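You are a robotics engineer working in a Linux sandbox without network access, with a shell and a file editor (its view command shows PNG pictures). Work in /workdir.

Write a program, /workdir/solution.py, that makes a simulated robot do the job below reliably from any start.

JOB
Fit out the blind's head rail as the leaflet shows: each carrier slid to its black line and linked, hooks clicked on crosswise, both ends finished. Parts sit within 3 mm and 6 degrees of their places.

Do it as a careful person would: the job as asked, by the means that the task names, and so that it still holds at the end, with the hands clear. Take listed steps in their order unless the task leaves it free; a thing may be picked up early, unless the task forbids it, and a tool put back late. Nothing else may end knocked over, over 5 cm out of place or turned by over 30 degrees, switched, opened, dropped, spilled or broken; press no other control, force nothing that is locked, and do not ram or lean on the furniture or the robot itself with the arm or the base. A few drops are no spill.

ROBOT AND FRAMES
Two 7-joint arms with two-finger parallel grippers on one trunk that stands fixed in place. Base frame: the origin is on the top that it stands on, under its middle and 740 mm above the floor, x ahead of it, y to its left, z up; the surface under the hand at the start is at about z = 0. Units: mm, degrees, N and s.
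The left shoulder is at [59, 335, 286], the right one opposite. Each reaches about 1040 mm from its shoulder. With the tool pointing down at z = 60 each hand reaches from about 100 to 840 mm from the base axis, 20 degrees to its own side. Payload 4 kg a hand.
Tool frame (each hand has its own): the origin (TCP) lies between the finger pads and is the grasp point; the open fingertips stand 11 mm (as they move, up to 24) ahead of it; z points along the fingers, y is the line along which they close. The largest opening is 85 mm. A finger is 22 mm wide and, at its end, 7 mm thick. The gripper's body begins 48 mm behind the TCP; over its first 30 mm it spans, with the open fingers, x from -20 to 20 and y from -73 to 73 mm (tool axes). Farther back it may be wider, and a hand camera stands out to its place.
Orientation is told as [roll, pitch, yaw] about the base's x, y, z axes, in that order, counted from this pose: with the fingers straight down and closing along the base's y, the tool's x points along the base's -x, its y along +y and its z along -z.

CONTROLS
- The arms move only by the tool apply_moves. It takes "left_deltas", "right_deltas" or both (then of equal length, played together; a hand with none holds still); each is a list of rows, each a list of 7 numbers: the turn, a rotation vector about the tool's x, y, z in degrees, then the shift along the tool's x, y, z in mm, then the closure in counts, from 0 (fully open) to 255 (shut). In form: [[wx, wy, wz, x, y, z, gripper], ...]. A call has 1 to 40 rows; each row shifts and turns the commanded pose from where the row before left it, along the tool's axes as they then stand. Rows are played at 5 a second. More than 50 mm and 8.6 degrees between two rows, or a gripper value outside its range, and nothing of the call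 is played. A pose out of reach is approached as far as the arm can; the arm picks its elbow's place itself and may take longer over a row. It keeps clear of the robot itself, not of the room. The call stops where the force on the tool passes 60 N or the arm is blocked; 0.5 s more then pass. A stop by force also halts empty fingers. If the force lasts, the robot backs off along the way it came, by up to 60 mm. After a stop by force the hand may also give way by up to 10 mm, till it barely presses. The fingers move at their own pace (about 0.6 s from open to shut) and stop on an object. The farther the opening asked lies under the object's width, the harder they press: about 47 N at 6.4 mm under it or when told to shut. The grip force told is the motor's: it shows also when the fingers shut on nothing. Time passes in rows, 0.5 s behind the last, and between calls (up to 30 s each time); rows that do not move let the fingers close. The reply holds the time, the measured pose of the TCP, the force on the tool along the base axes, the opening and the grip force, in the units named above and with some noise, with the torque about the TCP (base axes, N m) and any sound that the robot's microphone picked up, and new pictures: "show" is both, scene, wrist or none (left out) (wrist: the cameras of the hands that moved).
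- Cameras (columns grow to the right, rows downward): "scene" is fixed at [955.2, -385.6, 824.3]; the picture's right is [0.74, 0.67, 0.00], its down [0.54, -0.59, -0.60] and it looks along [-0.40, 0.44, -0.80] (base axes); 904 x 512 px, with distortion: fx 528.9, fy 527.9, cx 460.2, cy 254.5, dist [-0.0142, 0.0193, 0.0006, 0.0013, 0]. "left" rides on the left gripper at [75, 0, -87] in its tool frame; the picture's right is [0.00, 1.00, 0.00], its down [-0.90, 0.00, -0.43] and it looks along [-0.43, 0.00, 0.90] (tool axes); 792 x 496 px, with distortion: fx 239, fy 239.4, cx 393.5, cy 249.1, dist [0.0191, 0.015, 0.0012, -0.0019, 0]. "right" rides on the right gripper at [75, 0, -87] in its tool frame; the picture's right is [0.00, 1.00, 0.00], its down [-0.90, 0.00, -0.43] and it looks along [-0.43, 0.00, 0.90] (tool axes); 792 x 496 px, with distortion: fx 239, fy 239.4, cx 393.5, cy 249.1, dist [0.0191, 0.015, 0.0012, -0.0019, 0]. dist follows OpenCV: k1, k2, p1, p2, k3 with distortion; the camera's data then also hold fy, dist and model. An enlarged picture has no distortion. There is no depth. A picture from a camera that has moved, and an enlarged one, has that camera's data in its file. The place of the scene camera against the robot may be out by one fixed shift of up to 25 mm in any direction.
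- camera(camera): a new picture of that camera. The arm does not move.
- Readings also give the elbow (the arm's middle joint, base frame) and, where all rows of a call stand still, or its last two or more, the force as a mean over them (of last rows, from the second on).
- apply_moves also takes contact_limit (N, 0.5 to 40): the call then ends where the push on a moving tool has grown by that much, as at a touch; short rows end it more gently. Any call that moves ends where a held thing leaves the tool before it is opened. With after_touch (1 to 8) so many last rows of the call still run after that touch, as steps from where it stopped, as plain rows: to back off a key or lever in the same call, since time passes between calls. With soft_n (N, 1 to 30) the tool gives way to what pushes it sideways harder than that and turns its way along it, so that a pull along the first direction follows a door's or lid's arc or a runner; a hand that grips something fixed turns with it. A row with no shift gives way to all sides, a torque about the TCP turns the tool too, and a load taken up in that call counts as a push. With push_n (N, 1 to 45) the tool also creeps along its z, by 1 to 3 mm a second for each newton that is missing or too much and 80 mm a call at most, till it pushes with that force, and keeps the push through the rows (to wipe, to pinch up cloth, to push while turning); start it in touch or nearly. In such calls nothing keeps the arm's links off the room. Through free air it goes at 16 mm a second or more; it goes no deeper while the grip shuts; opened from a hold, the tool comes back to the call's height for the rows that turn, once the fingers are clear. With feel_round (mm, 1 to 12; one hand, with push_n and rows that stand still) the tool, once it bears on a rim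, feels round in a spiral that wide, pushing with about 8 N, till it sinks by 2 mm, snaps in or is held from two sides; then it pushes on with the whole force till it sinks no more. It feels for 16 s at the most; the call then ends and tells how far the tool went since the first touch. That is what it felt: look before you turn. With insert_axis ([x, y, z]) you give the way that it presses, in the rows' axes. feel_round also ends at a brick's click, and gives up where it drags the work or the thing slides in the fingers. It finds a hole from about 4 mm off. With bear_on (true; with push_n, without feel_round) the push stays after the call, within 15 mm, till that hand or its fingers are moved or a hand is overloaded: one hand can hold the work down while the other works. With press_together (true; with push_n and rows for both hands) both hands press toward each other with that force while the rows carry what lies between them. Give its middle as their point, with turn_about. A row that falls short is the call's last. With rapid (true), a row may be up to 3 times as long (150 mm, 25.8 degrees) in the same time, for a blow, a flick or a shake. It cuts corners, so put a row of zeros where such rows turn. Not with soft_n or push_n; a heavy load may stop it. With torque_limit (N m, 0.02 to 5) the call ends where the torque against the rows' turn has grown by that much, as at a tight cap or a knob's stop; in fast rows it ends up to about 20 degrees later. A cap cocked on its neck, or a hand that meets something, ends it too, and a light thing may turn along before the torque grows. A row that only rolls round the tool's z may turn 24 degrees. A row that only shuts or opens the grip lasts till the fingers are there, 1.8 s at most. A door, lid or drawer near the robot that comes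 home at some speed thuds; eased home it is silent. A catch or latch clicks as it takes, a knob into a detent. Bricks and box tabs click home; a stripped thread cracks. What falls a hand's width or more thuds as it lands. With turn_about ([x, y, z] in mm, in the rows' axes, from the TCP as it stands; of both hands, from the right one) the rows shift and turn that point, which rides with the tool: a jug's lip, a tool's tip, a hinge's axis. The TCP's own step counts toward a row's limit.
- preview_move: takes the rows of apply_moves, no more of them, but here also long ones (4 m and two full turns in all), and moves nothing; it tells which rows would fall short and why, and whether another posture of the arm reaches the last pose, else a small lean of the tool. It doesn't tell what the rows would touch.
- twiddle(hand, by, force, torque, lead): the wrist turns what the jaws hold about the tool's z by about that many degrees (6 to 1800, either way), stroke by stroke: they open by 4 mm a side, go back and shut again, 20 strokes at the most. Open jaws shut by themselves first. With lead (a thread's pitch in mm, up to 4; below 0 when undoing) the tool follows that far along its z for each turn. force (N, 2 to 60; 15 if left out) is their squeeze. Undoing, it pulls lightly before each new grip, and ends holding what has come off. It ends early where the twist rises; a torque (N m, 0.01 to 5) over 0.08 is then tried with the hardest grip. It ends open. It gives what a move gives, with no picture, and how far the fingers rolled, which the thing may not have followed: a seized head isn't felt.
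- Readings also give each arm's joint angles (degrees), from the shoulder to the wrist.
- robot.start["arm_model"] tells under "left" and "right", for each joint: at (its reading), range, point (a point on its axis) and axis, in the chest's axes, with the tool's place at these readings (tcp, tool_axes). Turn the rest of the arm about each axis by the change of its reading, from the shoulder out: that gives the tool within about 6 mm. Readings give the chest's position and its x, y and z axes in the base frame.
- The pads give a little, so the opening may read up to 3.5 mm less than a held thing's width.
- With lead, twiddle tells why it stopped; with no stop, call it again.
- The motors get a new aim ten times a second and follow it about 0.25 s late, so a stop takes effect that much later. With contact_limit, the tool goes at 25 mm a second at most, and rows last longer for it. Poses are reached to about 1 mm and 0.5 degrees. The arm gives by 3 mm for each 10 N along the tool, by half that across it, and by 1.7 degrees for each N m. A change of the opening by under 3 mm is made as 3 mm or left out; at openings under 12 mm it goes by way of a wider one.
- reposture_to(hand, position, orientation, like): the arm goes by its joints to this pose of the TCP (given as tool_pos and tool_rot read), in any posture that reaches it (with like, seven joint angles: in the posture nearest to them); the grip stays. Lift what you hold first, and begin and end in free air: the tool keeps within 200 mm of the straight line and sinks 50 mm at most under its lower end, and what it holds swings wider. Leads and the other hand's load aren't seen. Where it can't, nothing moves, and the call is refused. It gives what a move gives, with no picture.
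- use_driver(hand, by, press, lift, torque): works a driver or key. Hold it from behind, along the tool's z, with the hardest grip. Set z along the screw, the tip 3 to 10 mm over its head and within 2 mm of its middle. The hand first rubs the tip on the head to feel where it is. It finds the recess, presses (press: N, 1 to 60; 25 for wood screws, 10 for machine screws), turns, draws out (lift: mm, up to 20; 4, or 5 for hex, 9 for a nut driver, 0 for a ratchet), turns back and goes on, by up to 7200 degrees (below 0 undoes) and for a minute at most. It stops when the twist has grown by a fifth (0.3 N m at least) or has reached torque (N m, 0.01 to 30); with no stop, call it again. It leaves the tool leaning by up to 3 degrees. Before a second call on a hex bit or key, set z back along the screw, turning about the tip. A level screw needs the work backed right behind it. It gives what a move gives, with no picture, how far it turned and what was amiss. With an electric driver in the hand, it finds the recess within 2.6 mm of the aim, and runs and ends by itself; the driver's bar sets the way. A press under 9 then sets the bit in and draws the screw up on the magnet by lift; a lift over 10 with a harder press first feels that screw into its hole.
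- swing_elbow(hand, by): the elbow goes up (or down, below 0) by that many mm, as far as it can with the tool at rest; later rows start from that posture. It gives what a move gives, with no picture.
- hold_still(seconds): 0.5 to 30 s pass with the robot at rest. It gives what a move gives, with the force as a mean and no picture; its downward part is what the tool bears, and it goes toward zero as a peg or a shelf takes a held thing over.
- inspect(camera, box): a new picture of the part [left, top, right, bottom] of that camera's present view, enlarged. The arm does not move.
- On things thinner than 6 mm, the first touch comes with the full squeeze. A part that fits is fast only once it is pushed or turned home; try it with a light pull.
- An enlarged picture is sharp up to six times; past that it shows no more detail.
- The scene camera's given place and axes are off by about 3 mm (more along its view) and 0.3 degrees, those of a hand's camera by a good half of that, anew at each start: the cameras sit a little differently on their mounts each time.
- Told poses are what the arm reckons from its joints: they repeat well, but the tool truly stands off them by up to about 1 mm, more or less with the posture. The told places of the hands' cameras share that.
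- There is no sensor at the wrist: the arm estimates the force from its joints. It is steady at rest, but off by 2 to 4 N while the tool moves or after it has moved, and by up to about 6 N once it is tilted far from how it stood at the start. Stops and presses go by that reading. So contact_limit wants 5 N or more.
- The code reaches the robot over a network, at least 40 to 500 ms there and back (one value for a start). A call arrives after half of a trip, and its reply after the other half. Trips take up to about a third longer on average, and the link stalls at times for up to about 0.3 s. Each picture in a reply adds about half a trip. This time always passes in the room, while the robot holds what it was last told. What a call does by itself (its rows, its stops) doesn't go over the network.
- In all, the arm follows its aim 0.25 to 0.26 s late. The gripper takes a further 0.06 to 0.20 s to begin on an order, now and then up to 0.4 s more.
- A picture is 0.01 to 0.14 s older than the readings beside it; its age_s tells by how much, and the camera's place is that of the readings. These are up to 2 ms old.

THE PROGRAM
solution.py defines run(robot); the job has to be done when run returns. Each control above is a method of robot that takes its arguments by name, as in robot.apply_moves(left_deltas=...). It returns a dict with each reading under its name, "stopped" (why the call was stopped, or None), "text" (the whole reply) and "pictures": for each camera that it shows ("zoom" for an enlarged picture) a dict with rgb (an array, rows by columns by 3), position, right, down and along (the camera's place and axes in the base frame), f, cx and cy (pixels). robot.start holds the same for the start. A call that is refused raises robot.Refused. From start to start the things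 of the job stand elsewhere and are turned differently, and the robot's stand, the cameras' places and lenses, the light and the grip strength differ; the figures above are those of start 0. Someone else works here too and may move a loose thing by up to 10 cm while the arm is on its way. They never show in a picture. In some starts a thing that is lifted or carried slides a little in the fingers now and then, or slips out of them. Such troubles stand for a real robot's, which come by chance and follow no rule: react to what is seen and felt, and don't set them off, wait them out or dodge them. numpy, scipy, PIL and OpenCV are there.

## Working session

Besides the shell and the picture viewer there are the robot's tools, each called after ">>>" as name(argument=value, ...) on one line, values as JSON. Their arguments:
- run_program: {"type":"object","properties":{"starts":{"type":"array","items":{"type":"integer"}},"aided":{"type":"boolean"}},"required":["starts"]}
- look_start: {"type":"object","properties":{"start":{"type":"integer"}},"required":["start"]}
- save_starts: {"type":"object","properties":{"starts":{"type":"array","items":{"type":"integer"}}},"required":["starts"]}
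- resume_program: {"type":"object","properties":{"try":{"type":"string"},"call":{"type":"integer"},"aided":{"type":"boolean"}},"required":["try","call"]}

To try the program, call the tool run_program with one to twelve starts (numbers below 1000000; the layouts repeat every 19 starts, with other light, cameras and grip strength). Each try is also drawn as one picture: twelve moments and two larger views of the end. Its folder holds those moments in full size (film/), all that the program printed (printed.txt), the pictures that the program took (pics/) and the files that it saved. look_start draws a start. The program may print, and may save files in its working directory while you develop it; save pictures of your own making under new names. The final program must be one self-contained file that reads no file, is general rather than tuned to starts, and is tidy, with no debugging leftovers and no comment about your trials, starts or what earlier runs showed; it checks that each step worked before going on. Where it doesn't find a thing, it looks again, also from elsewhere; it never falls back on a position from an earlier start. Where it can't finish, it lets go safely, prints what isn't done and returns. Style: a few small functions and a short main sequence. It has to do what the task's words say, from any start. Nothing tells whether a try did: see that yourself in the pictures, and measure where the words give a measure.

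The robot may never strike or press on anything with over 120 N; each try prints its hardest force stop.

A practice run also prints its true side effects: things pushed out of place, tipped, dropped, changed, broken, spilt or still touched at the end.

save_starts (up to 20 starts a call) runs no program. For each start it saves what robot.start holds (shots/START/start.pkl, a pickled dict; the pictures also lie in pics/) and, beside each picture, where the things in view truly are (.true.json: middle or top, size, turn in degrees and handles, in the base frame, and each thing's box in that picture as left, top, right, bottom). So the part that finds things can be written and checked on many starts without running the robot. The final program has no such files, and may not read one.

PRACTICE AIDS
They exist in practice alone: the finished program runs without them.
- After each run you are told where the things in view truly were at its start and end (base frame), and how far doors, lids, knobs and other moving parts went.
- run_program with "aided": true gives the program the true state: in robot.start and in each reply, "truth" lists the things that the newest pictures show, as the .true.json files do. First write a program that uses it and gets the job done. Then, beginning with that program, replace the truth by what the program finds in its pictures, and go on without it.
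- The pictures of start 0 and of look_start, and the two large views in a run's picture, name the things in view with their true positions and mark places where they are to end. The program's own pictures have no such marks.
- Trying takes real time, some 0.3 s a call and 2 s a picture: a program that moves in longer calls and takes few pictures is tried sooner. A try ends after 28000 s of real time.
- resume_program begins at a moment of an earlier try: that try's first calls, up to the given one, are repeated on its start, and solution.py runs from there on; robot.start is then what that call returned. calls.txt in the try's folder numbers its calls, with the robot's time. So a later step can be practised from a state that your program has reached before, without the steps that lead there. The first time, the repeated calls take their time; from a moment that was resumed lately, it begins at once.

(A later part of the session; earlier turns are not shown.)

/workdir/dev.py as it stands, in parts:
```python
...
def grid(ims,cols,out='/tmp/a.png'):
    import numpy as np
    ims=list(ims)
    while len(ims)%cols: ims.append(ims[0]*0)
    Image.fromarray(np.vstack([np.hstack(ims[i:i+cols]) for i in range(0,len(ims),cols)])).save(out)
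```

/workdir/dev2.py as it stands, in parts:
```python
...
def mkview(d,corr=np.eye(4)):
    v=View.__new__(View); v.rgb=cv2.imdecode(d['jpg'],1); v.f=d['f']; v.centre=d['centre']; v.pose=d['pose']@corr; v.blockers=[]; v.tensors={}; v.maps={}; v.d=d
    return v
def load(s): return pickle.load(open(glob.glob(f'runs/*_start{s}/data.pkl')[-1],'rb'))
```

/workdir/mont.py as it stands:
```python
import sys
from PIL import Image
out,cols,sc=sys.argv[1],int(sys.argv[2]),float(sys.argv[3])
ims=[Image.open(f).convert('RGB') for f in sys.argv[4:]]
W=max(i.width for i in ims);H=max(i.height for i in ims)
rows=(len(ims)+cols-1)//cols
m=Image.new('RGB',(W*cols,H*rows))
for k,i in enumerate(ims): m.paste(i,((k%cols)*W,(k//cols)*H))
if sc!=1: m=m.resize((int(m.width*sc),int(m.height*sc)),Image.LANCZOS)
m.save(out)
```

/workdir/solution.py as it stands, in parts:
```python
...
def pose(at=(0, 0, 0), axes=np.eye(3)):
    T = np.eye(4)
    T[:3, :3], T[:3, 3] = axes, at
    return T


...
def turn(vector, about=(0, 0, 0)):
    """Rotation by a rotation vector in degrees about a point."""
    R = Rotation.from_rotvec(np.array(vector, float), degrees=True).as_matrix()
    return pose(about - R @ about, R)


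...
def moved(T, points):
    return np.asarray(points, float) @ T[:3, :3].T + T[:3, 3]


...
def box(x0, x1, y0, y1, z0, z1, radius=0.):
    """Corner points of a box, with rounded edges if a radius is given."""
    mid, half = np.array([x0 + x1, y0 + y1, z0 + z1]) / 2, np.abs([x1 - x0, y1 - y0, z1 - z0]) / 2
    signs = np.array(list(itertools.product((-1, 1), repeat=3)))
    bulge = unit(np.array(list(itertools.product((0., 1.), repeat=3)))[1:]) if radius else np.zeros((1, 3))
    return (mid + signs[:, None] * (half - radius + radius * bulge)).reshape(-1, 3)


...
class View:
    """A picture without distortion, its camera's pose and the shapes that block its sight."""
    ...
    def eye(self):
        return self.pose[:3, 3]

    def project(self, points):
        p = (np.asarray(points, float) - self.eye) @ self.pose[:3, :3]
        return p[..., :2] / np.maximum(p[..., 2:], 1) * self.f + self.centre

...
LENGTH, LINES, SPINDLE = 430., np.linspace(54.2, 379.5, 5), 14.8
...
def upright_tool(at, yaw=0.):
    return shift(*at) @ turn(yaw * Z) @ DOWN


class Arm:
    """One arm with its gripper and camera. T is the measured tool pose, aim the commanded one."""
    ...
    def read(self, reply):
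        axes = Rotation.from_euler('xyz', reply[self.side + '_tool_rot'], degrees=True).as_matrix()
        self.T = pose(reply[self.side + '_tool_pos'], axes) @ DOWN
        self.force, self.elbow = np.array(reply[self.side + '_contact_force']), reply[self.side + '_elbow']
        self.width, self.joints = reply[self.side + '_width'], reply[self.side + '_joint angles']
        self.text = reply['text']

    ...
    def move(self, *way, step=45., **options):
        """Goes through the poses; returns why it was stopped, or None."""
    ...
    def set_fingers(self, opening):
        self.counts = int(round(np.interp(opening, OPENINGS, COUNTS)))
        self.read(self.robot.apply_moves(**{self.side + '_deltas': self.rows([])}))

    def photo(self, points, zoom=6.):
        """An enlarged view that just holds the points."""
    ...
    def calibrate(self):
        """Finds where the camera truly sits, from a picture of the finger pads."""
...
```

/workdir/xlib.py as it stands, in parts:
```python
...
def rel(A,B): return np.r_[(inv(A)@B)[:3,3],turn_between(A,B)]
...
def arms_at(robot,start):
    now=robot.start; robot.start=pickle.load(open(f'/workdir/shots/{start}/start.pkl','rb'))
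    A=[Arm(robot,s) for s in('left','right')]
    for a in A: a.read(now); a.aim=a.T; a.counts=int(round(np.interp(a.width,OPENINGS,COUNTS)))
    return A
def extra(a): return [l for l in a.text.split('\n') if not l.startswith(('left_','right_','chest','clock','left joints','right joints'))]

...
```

View /tmp/a.png

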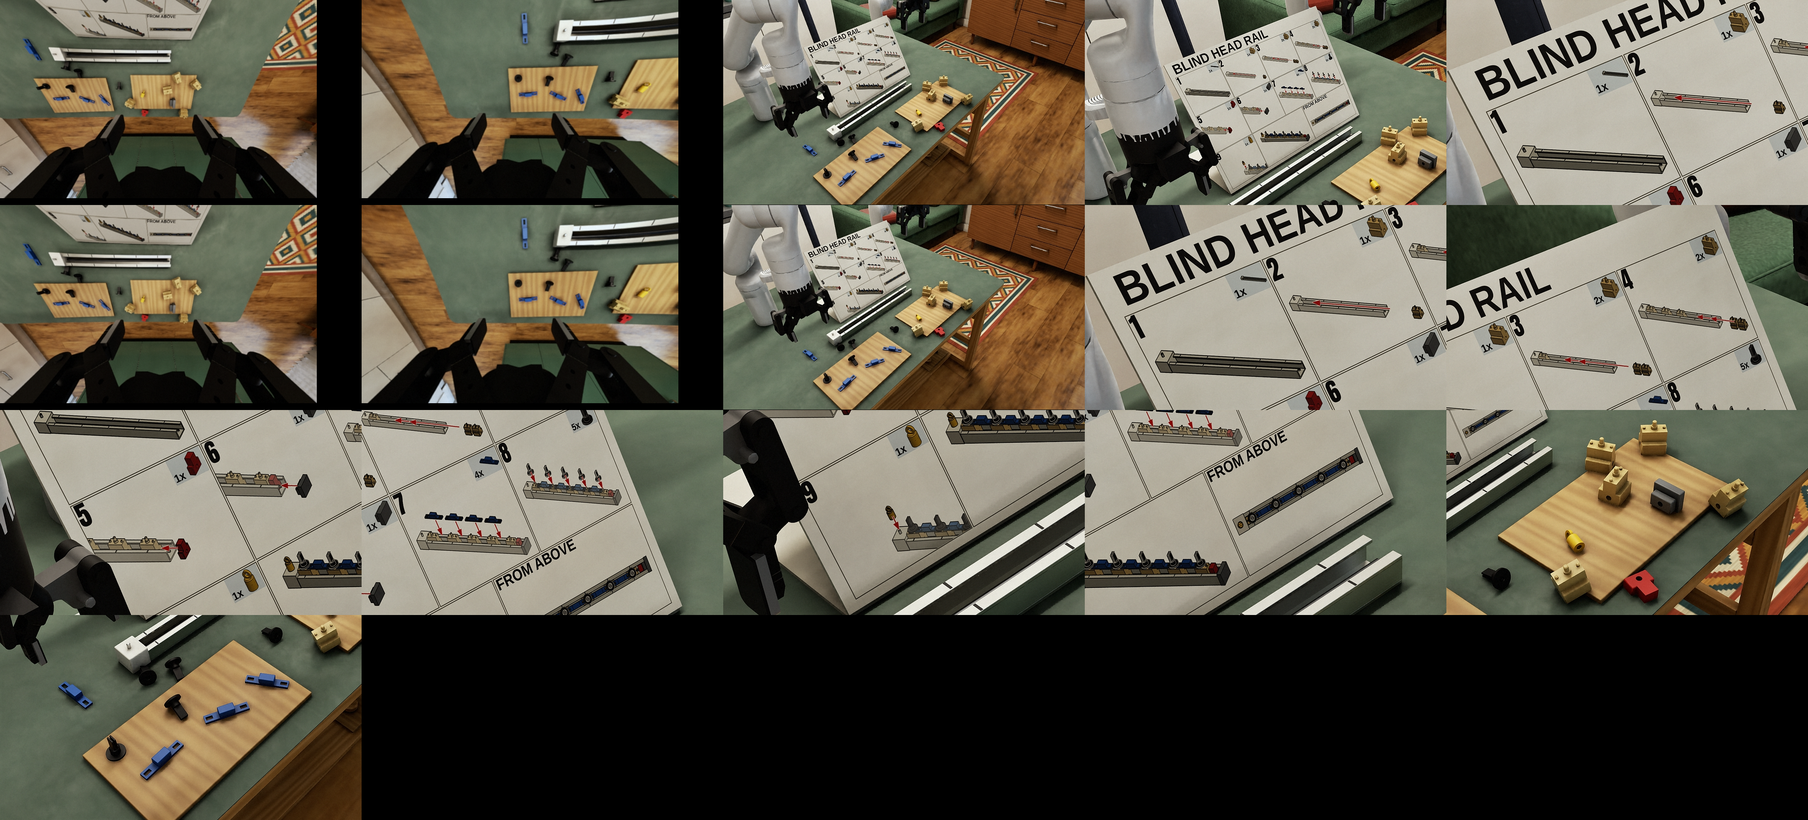

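```bash
cd /workdir && python mont.py /tmp/a.png 3 0.8 runs/004_start5/pics/0{06,07,08,09,10,11,12,13,14,15,16,17}_zoom.png
```

```text
(no output)
```

View /tmp/a.png

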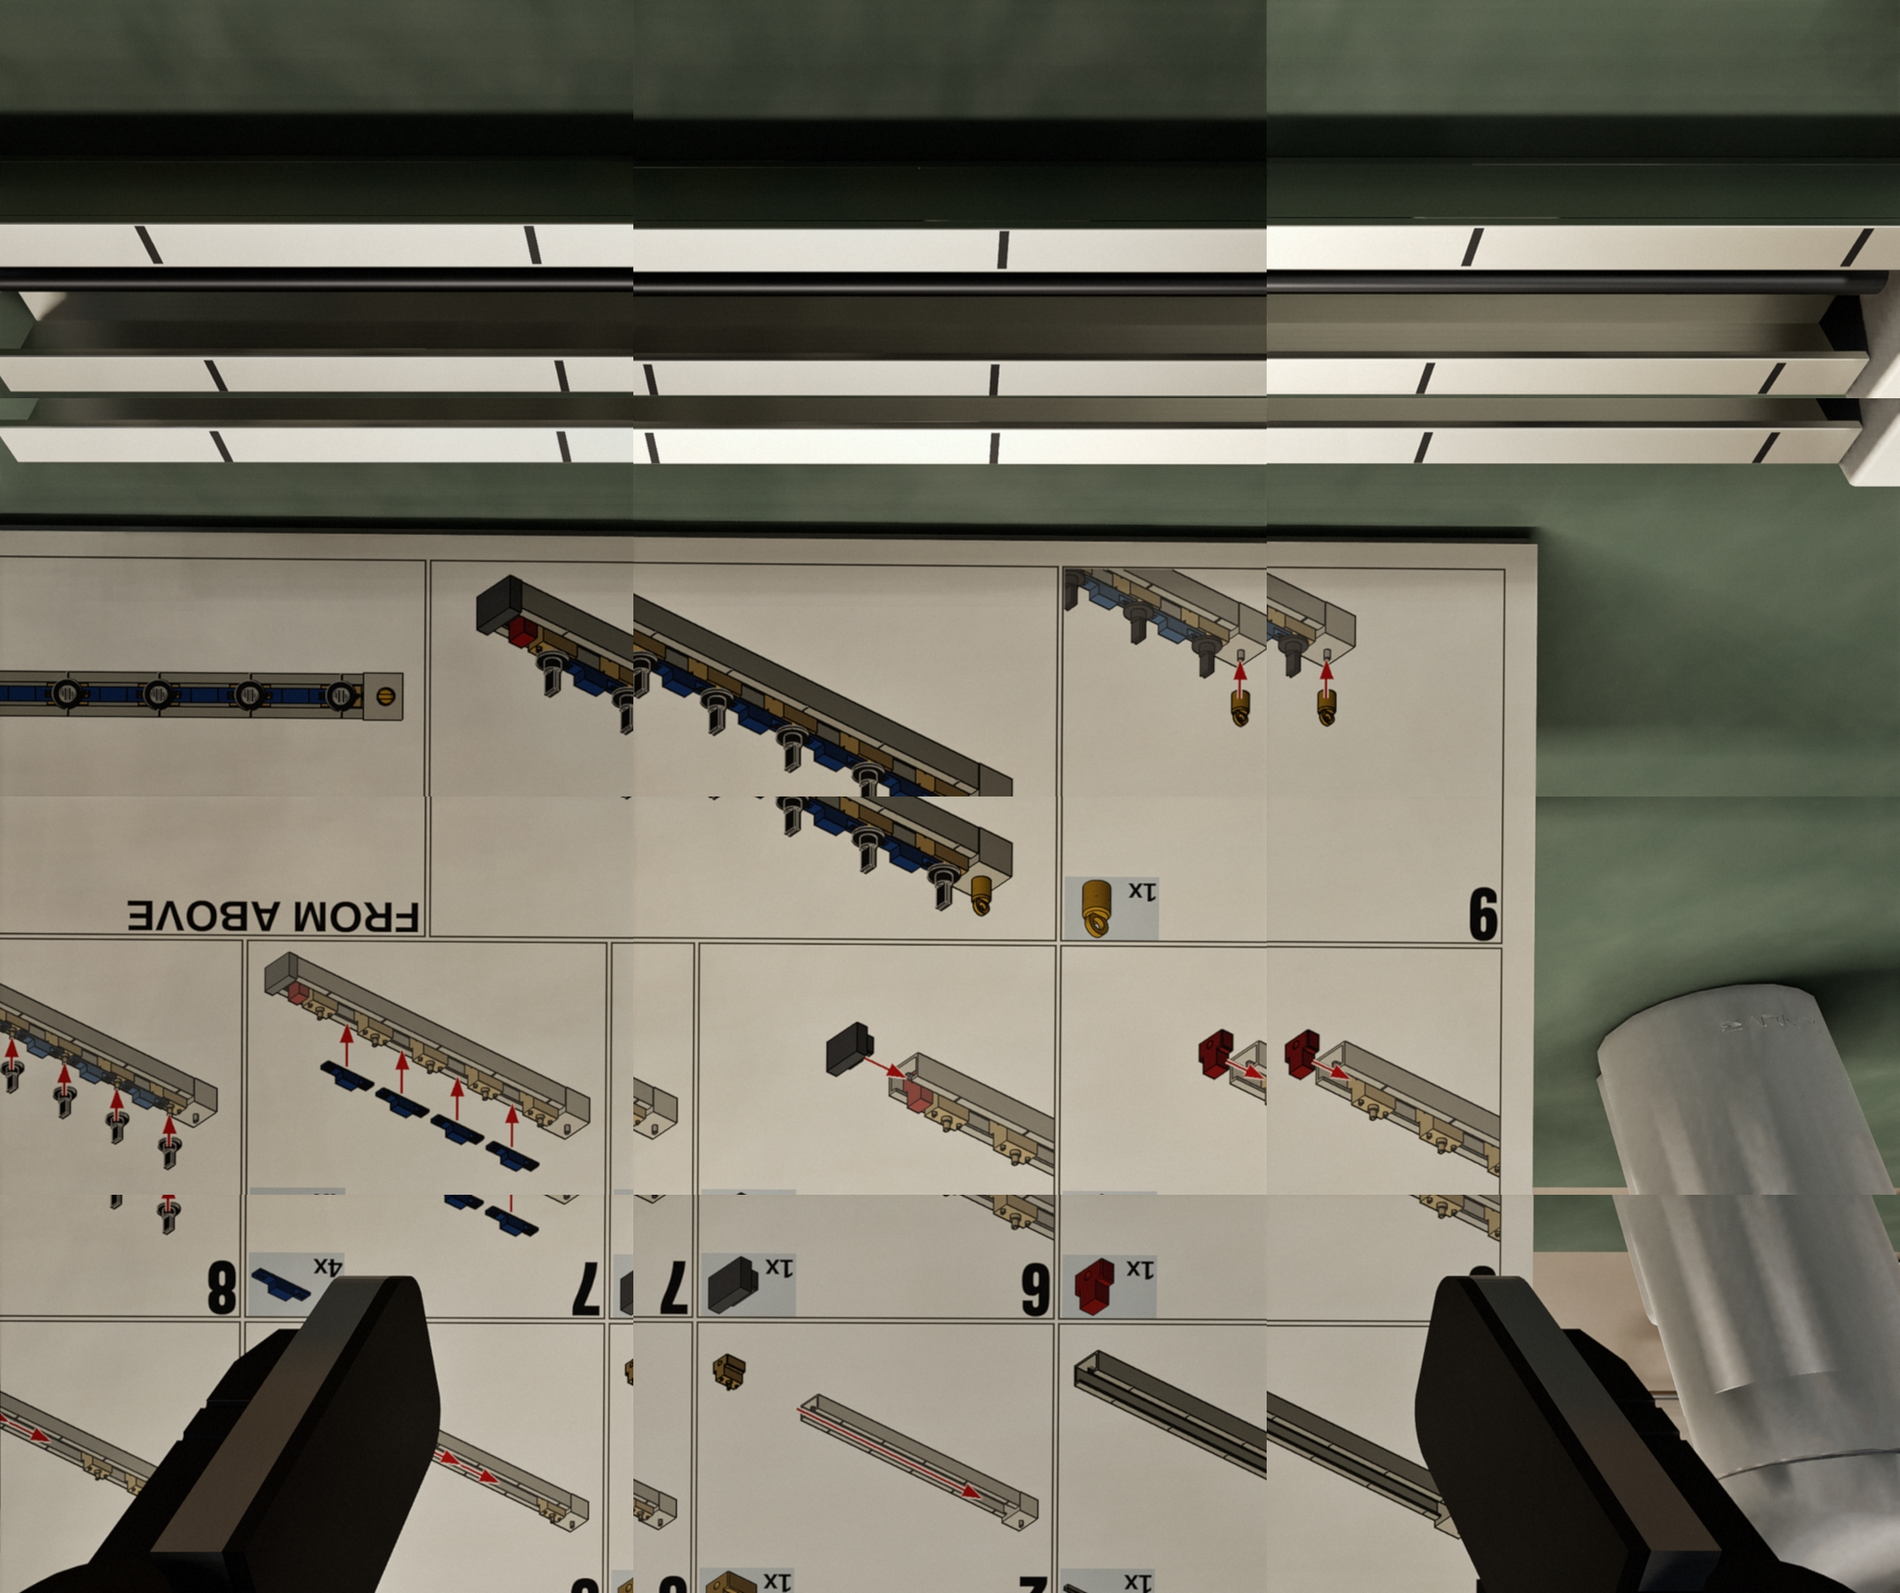

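```bash
cd /workdir && cat > x1.py <<'EOF'
def run(robot):
    L,R=arms_at(robot,5); L.correction=np.eye(4)
    rail=pose([371-.65,-234.2-1.5,0])@turn(90.08*Z)
    def show(tag,rp):
        L.read(rp);R.read(rp); print(tag,rel(rail,L.T)[:3],rel(rail,R.T)[:3],L.force,R.force,rp['stopped'],extra(L),rp['clock'])
    def rows(a,d,n): return [[0,0,0,*map(float,a.T[:3,:3].T@(d*rail[:3,0])),255]]*n
    sc=View(robot.camera(camera='scene')['pictures']['scene'])
    def shot(n):
        v=L.photo(moved(rail,box(LENGTH-15,LENGTH+15,-25,25,20,35))); cv2.imwrite(f'j{n}.png',v.rgb[...,::-1])
        u=sc.project(moved(rail,[LENGTH,0,15]))
        p=robot.inspect(camera='scene',box=[int(u[0]-75),int(u[1]-43),int(u[0]+75),int(u[1]+43)])['pictures']['zoom']; cv2.imwrite(f's{n}.png',p['rgb'][...,::-1])
    shot(0)
    show('a',robot.apply_moves(left_deltas=rows(L,-1,8),right_deltas=rows(R,.3,8))); shot(1)
    show('b',robot.apply_moves(left_deltas=rows(L,-1,21),right_deltas=rows(R,1,21))); shot(2)
    show('back',robot.apply_moves(left_deltas=rows(L,2,14),right_deltas=rows(R,-2,14))); shot(3)
EOF
cat src/*.py xlib.py x1.py > solution.py
```

```text
(no output)
```

>>> resume_program(try="015_start5", call=139)

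```text
start 5: the program ran to its end; ended at 200 s after 12 calls; force stops 0; side effects: none; picture: runs/017_start5/film.png
truly, at the start (base frame, mm): blind head rail middle [370.0, -20.0, 22.0], turned 90.0 degrees; slat carrier middle [635.0, 275.0, 28.0], turned 81.0 degrees; slat carrier middle [508.0, 188.0, 33.0], turned -78.0 degrees; slat carrier middle [452.0, 227.0, 33.0], turned 23.0 degrees; slat carrier middle [482.0, 310.0, 33.0], turned -136.0 degrees; slat carrier middle [576.0, 13.0, 30.0], turned 68.0 degrees; red end stop middle [638.0, 77.0, 7.0], turned -170.0 degrees; grey end plug middle [572.0, 215.0, 24.0], turned 90.0 degrees; blue spacer link middle [555.0, -302.0, 15.0], turned 95.0 degrees; blue spacer link middle [361.0, -319.0, 7.0], turned -175.0 degrees; blue spacer link middle [562.0, -191.0, 15.0], turned -115.0 degrees; blue spacer link middle [565.0, -110.0, 15.0], turned -148.0 degrees; black slat hook middle [498.0, -338.0, 25.0], turned 91.0 degrees; black slat hook middle [508.0, -236.0, 16.0], turned -6.0 degrees; black slat hook middle [410.0, -223.0, 9.0], turned 98.0 degrees; black slat hook middle [442.0, -188.0, 8.0], turned -17.0 degrees
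truly, at the end (base frame, mm): blind head rail middle [371.0, -22.0, 22.0], turned 90.0 degrees; slat carrier middle [635.0, 275.0, 28.0], turned 81.0 degrees; slat carrier middle [508.0, 188.0, 33.0], turned -78.0 degrees; slat carrier middle [452.0, 227.0, 33.0], turned 23.0 degrees; slat carrier middle [371.0, -182.0, 28.0], turned -90.0 degrees; slat carrier middle [576.0, 13.0, 30.0], turned 68.0 degrees; red end stop middle [638.0, 77.0, 7.0], turned -170.0 degrees; grey end plug middle [371.0, 193.0, 16.0], turned 90.0 degrees; blue spacer link middle [555.0, -302.0, 15.0], turned 95.0 degrees; blue spacer link middle [361.0, -319.0, 7.0], turned -175.0 degrees; blue spacer link middle [562.0, -191.0, 15.0], turned -115.0 degrees; blue spacer link middle [565.0, -110.0, 15.0], turned -148.0 degrees; black slat hook middle [371.0, -182.0, 60.0], turned 90.0 degrees; black slat hook middle [508.0, -236.0, 16.0], turned -6.0 degrees; black slat hook middle [410.0, -223.0, 9.0], turned 98.0 degrees; black slat hook middle [442.0, -188.0, 8.0], turned -17.0 degrees
a [452.9    0.22  30.8 ] [-11.6   -0.23  30.4 ] [ 0.2  4.1 -0.2] [-0.9 -2.4 -0.1] None [] 189.8
b [452.2    1.42  30.9 ] [-11.5   -0.23  30.5 ] [ 2.  46.4  5. ] [ -2.2 -46.2   3.8] None [] 195.2
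back [457.8   -1.59  30.5 ] [-17.8   -0.13  30.1 ] [ 1.5  0.  -0.3] [-0.4  1.5 -0.9] None [] 199.4
```

```bash
cd /workdir && d=$(ls -d runs/* | tail -1); python mont.py /tmp/a.png 2 1 $d/j0.png $d/s0.png $d/j1.png $d/s1.png $d/j2.png $d/s2.png $d/j3.png $d/s3.png
```

```text
(no output)
```

View /tmp/a.png

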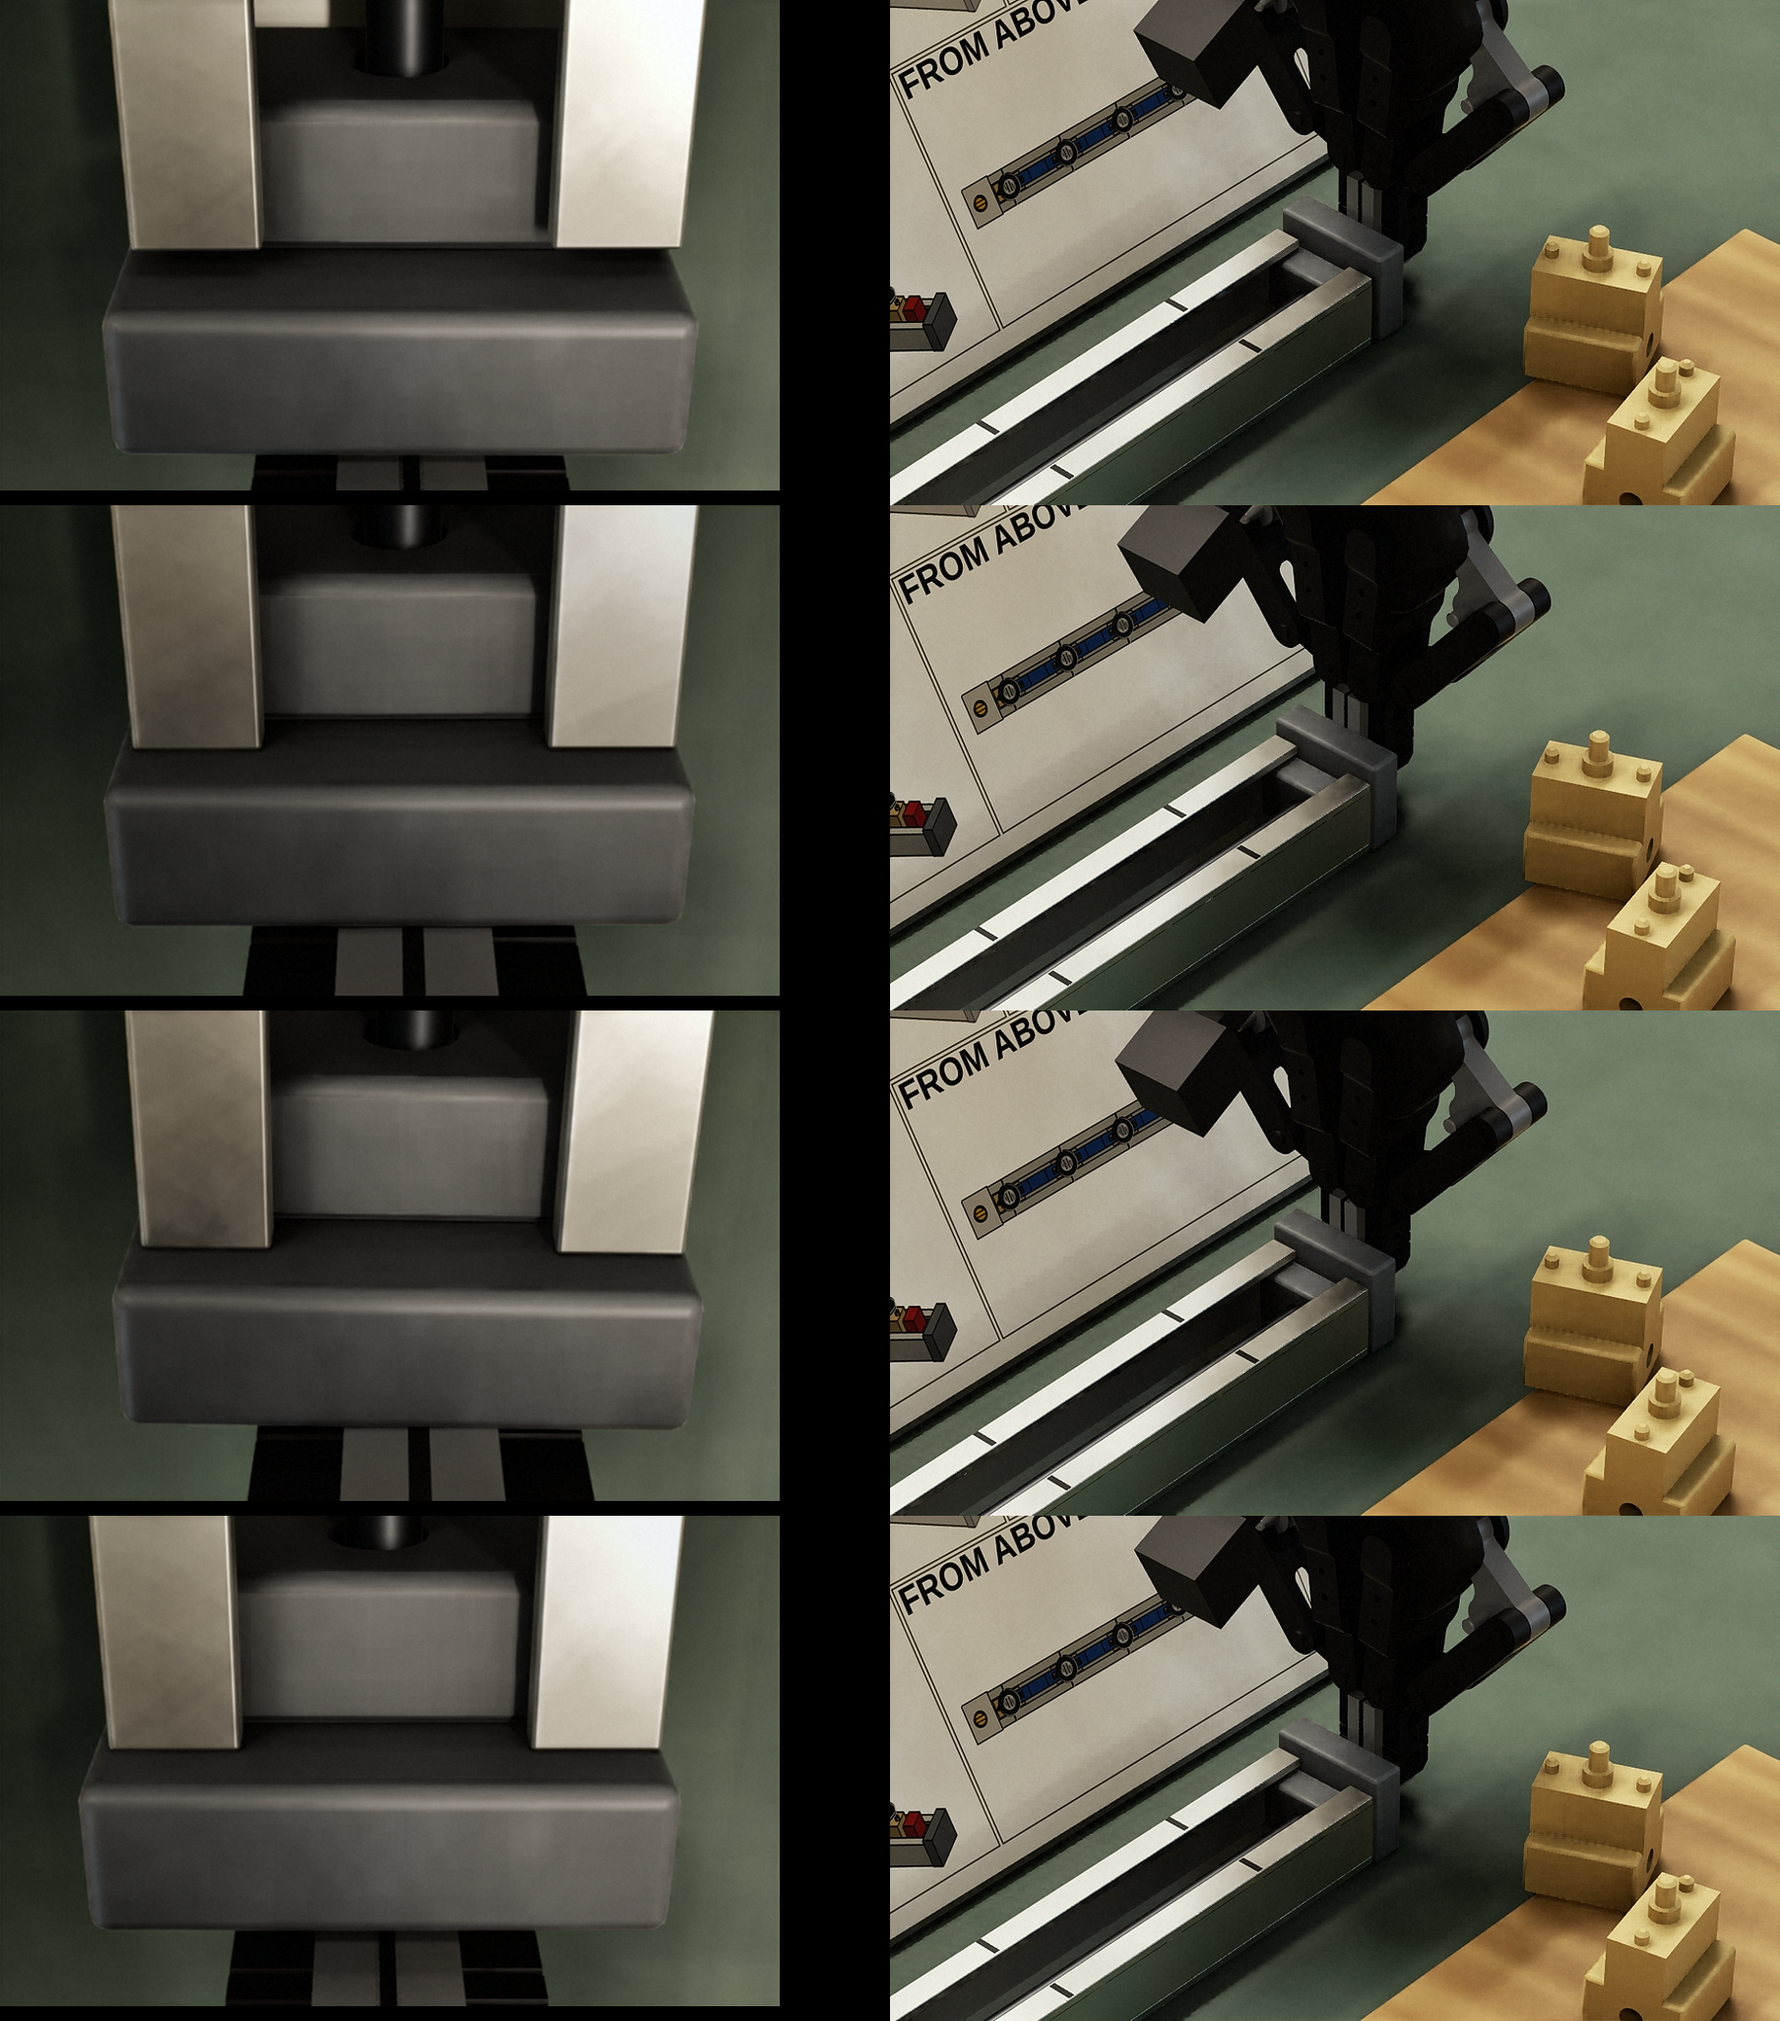

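```bash
cd /workdir && cat dev2.py dev.py | head -80; sed -n 1,60p collect.py; python - <<'EOF'
import pickle,cv2,numpy as np
rows=[]
for s in (19,26):
    d=pickle.load(open(f'runs/009_start{s}/data.pkl','rb'))
    print(d.keys(), [type(x) for x in d['survey']][:1])
EOF
```

```text
import sys
exec(open('src/a_geo.py').read()+open('src/b_view.py').read())
from dev import *
np.set_printoptions(precision=2,suppress=True,linewidth=150)
def mkview(d,corr=np.eye(4)):
    v=View.__new__(View); v.rgb=cv2.imdecode(d['jpg'],1); v.f=d['f']; v.centre=d['centre']; v.pose=d['pose']@corr; v.blockers=[]; v.tensors={}; v.maps={}; v.d=d
    return v
def load(s): return pickle.load(open(glob.glob(f'runs/*_start{s}/data.pkl')[-1],'rb'))
import pickle,json,sys,time,glob
from PIL import Image
def overlay(view,items,gamma=.7,crop=None,scale=1,text=None):
    import cv2,numpy as np
    im=(255*(view.rgb/255.)**gamma).astype(np.uint8)
    if scale!=1: im=cv2.resize(im,None,fx=scale,fy=scale,interpolation=cv2.INTER_CUBIC)
    allp=[]
    for shape,T in items:
        p,uv,n,w=view.edges(shape,T); uv=(uv+.5)*scale-.5; allp.append(uv)
        for u in uv: cv2.circle(im,(int(u[0]*16),int(u[1]*16)),14,(0,255,255) ,-1,cv2.LINE_AA,4)
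    if crop:
        c=(view.project(items[0][1][:3,:3]@items[0][0].middle+items[0][1][:3,3])*scale).astype(int); h=crop//2
        im=cv2.copyMakeBorder(im,crop,crop,crop,crop,0); c=np.clip(c,-h,np.array(im.shape[1::-1])-2*crop+h)+crop
        im=im[c[1]-h:c[1]+h,c[0]-h:c[0]+h].copy()
    if text: cv2.putText(im,text,(3,14),0,.45,(255,0,255),1,cv2.LINE_AA)
    return im
def grid(ims,cols,out='/tmp/a.png'):
    import numpy as np
    ims=list(ims)
    while len(ims)%cols: ims.append(ims[0]*0)
    Image.fromarray(np.vstack([np.hstack(ims[i:i+cols]) for i in range(0,len(ims),cols)])).save(out)


import pickle,time
def run(robot):
    t0=time.time()
    arms={s:Arm(robot,s) for s in('left','right')}; D={'truth':robot.start['truth'],'fing':[],'survey':[],'close':[],'start':robot.start}
    def dump(v,a): return dict(jpg=cv2.imencode('.png',v.rgb)[1],pose=v.pose,f=v.f,centre=v.centre,T=a.T,side=a.side,w=a.width,mount=a.mount)
    rail=[t for t in D['truth'] if 'rail' in t['name']][0]
    for s,a in arms.items():
        sg=1 if s=='left' else -1
        a.move(pose([*a.T[:2,3],335],a.T[:3,:3]))
    for s,a in arms.items():
        sg=1 if s=='left' else -1
        for x in (635,375):
            a.move(upright_tool([x,260*sg,335],0 if x>500 else 15*sg))
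            v=a.photo(moved(a.T,[[190,0,335],[-190,0,335]])); D['survey'].append(dump(v,a))
        a.move(upright_tool([330,560*sg,200],60*sg))
        for w in (50,20):
            a.set_fingers(w)
            D['fing'].append(dump(a.photo(moved(a.T,box(-11,11,-w/2-10,w/2+10,-25,30))),a))
        a.set_fingers(85.2)
    print('survey',time.time()-t0)
    done=[]
    for s,a in arms.items():
        sg=1 if s=='left' else -1
        a.move(upright_tool([500,400*sg,200],20*sg))
        for t in sorted(D['truth'],key=lambda t:-sg*t['centre'][1]):
            c=np.array(t['centre'])
            if 'rail' in t['name'] or (s=='left')!=(t['name'][0] in 'srg') or any(norm(c-d)<65 for d in done) or c[0]<300: continue
            done.append(c); pair=[]
            for k in (1,-1):
                F=shift(c[0],c[1],0)@turn(15*sg*Z)
                a.move(F@upright_tool([40,k*sg*65,110]))
                pair.append(dump(a.photo(moved(F,box(-60,60,-60,60,20,21))),a))
            D['close'].append(pair)
        a.move(upright_tool([450,400*sg,250],20*sg),upright_tool([330,560*sg,250],60*sg))
    print('all',time.time()-t0,len(done))
    pickle.dump(D,open('data.pkl','wb'))
dict_keys(['truth', 'fing', 'survey', 'close', 'start']) [<class 'dict'>]
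dict_keys(['truth', 'fing', 'survey', 'close', 'start']) [<class 'dict'>]
```

```bash
cd /workdir && python - <<'EOF'
from dev2 import *
ims=[]
for s in (19,26,22,29):
    d=load(s)
    ims+=[cv2.resize(mkview(x).rgb,None,fx=.6,fy=.6,interpolation=cv2.INTER_AREA) for x in d['survey']]
grid(ims,4)
EOF
```

```text
(no output)
```

View /tmp/a.png

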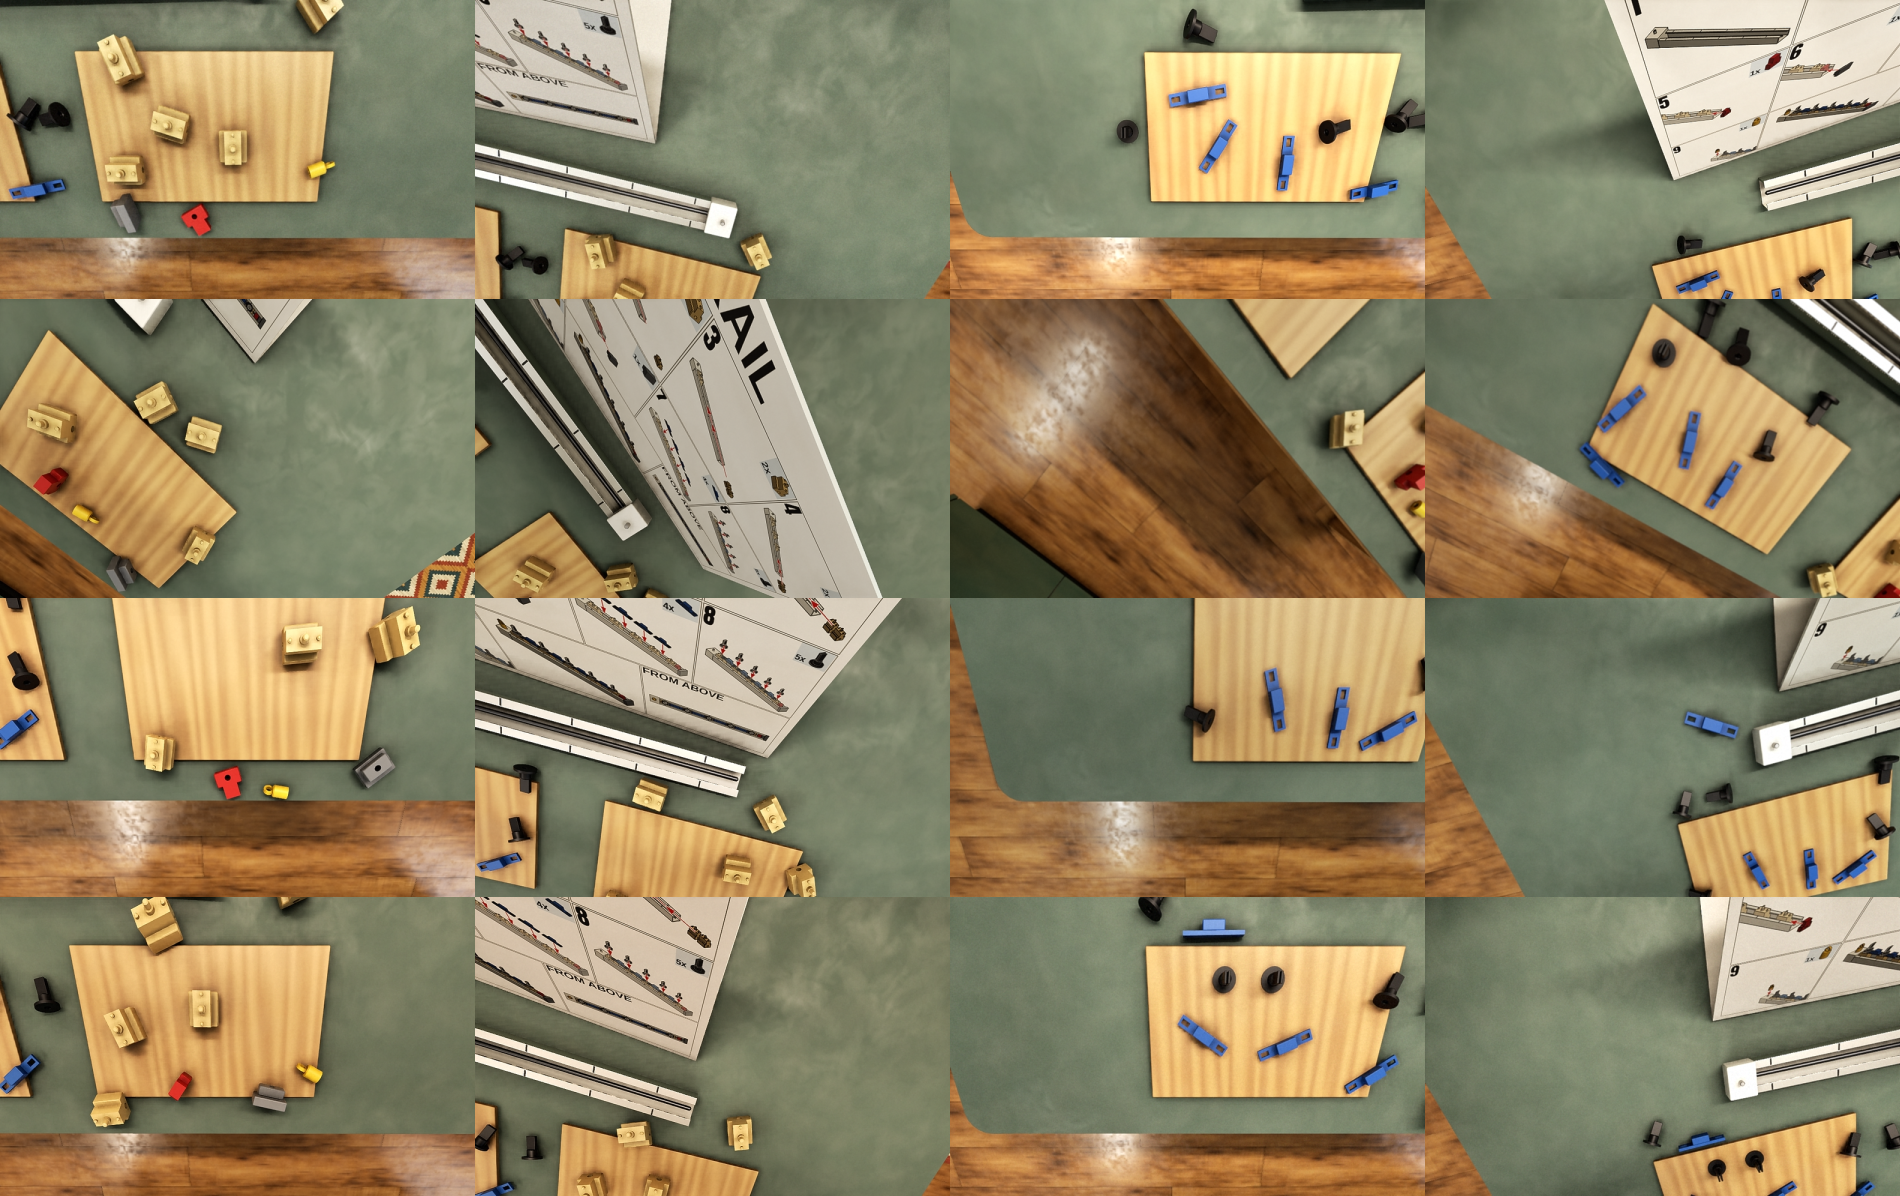

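```bash
cd /workdir && cat > x1.py <<'EOF'
def run(robot):
    arms=[Arm(robot,s) for s in('left','right')]; D={'survey':[],'start':robot.start}
    def dump(v,a): return dict(jpg=cv2.imencode('.png',v.rgb)[1],pose=v.pose,f=v.f,centre=v.centre,T=a.T,side=a.side,w=a.width,mount=a.mount)
    for a in arms: a.move(pose([*a.T[:2,3],335],a.T[:3,:3]))
    for a in arms: a.move(upright_tool([635,260*a.sign,335]))
    sc=[]
    for a in arms:
        sc.append(round(a.calibrate(),2)); a.set_fingers(85.2)
        for x in (635,375):
            a.move(upright_tool([x,260*a.sign,335]))
            for y0,y1 in ((-30,520),(-380,100)):
                D['survey'].append(dump(a.photo(box(x-215,x+155,y0*a.sign,y1*a.sign,0,0)),a))
    print(sc,[round(d['f']/239,1) for d in D['survey']])
    pickle.dump(D,open('data.pkl','wb'))
EOF
cat src/*.py xlib.py x1.py > solution.py
```

```text
(no output)
```

>>> run_program(starts=[38,45])

```text
start 38: the program ran to its end; ended at 22 s after 22 calls; force stops 0; side effects: none; picture: runs/018_start38/film.png
truly, at the start (base frame, mm): blind head rail middle [423.0, 82.0, 22.0], turned -89.0 degrees; slat carrier middle [507.0, 131.0, 33.0], turned -160.0 degrees; slat carrier middle [594.0, 252.0, 33.0], turned -179.0 degrees; slat carrier middle [570.0, 180.0, 33.0], turned 73.0 degrees; slat carrier middle [454.0, 343.0, 25.0], turned -139.0 degrees; slat carrier middle [622.0, 120.0, 33.0], turned 90.0 degrees; red end stop middle [691.0, 203.0, 7.0], turned 84.0 degrees; grey end plug middle [678.0, 108.0, 21.0], turned 99.0 degrees; blue spacer link middle [538.0, -244.0, 15.0], turned 100.0 degrees; blue spacer link middle [595.0, -218.0, 15.0], turned 148.0 degrees; blue spacer link middle [615.0, -130.0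, 15.0], turned 180.0 degrees; blue spacer link middle [648.0, -6.0, 13.0], turned -81.0 degrees; black slat hook middle [578.0, -331.0, 17.0], turned -95.0 degrees; black slat hook middle [475.0, -240.0, 8.0], turned 72.0 degrees; black slat hook middle [573.0, -75.0, 16.0], turned 106.0 degrees; black slat hook middle [557.0, 5.0, 9.0], turned -173.0 degrees
truly, at the end (base frame, mm): blind head rail middle [423.0, 82.0, 22.0], turned -89.0 degrees; slat carrier middle [507.0, 131.0, 33.0], turned -160.0 degrees; slat carrier middle [594.0, 252.0, 33.0], turned -179.0 degrees; slat carrier middle [570.0, 180.0, 33.0], turned 73.0 degrees; slat carrier middle [454.0, 343.0, 25.0], turned -139.0 degrees; slat carrier middle [622.0, 120.0, 33.0], turned 90.0 degrees; red end stop middle [691.0, 203.0, 7.0], turned 84.0 degrees; grey end plug middle [678.0, 108.0, 21.0], turned 99.0 degrees; blue spacer link middle [538.0, -244.0, 15.0], turned 100.0 degrees; blue spacer link middle [595.0, -218.0, 15.0], turned 148.0 degrees; blue spacer link middle [615.0, -130.0, 15.0], turned 180.0 degrees; blue spacer link middle [648.0, -6.0, 13.0], turned -81.0 degrees; black slat hook middle [578.0, -331.0, 17.0], turned -95.0 degrees; black slat hook middle [475.0, -240.0, 8.0], turned 72.0 degrees; black slat hook middle [573.0, -75.0, 16.0], turned 106.0 degrees; black slat hook middle [557.0, 5.0, 9.0], turned -173.0 degrees
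[np.float64(0.79), np.float64(0.82)] [2.0, 2.1, 2.0, 2.1, 2.0, 2.0, 2.0, 2.0]

start 45: the program ran to its end; ended at 18 s after 22 calls; force stops 0; side effects: none; picture: runs/018_start45/film.png
truly, at the start (base frame, mm): blind head rail middle [316.0, 24.0, 22.0], turned -134.0 degrees; slat carrier middle [567.0, 48.0, 33.0], turned -110.0 degrees; slat carrier middle [721.0, 209.0, 33.0], turned 150.0 degrees; slat carrier middle [580.0, 222.0, 25.0], turned 73.0 degrees; slat carrier middle [546.0, 168.0, 25.0], turned 114.0 degrees; slat carrier middle [577.0, -70.0, 29.0], turned -175.0 degrees; red end stop middle [634.0, 28.0, 26.0], turned -137.0 degrees; grey end plug middle [765.0, 97.0, 21.0], turned -81.0 degrees; blue spacer link middle [342.0, -216.0, 15.0], turned -26.0 degrees; blue spacer link middle [286.0, -287.0, 15.0], turned 113.0 degrees; blue spacer link middle [407.0, -185.0, 15.0], turned 135.0 degrees; blue spacer link middle [343.0, -332.0, 12.0], turned -153.0 degrees; black slat hook middle [245.0, -223.0, 25.0], turned 45.0 degrees; black slat hook middle [226.0, -169.0, 9.0], turned 28.0 degrees; black slat hook middle [258.0, -139.0, 12.0], turned 150.0 degrees; black slat hook middle [370.0, -124.0, 16.0], turned 147.0 degrees
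truly, at the end (base frame, mm): blind head rail middle [316.0, 24.0, 22.0], turned -134.0 degrees; slat carrier middle [567.0, 48.0, 33.0], turned -110.0 degrees; slat carrier middle [721.0, 209.0, 33.0], turned 150.0 degrees; slat carrier middle [580.0, 222.0, 25.0], turned 73.0 degrees; slat carrier middle [546.0, 168.0, 25.0], turned 114.0 degrees; slat carrier middle [577.0, -70.0, 29.0], turned -175.0 degrees; red end stop middle [634.0, 28.0, 26.0], turned -137.0 degrees; grey end plug middle [765.0, 97.0, 21.0], turned -81.0 degrees; blue spacer link middle [342.0, -216.0, 15.0], turned -26.0 degrees; blue spacer link middle [286.0, -287.0, 15.0], turned 113.0 degrees; blue spacer link middle [407.0, -185.0, 15.0], turned 135.0 degrees; blue spacer link middle [343.0, -332.0, 12.0], turned -153.0 degrees; black slat hook middle [245.0, -223.0, 25.0], turned 45.0 degrees; black slat hook middle [226.0, -169.0, 9.0], turned 28.0 degrees; black slat hook middle [258.0, -139.0, 12.0], turned 150.0 degrees; black slat hook middle [370.0, -124.0, 16.0], turned 147.0 degrees
[np.float64(0.81), np.float64(0.83)] [2.0, 2.0, 2.0, 2.0, 2.0, 2.1, 2.0, 2.0]
```

```bash
cd /workdir && python - <<'EOF'
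from dev2 import *
ims=[]
for s in (38,45):
    d=load(s)
    ims+=[cv2.resize(mkview(x).rgb,None,fx=.6,fy=.6,interpolation=cv2.INTER_AREA) for x in d['survey']]
grid(ims,4)
EOF
```

```text
(no output)
```

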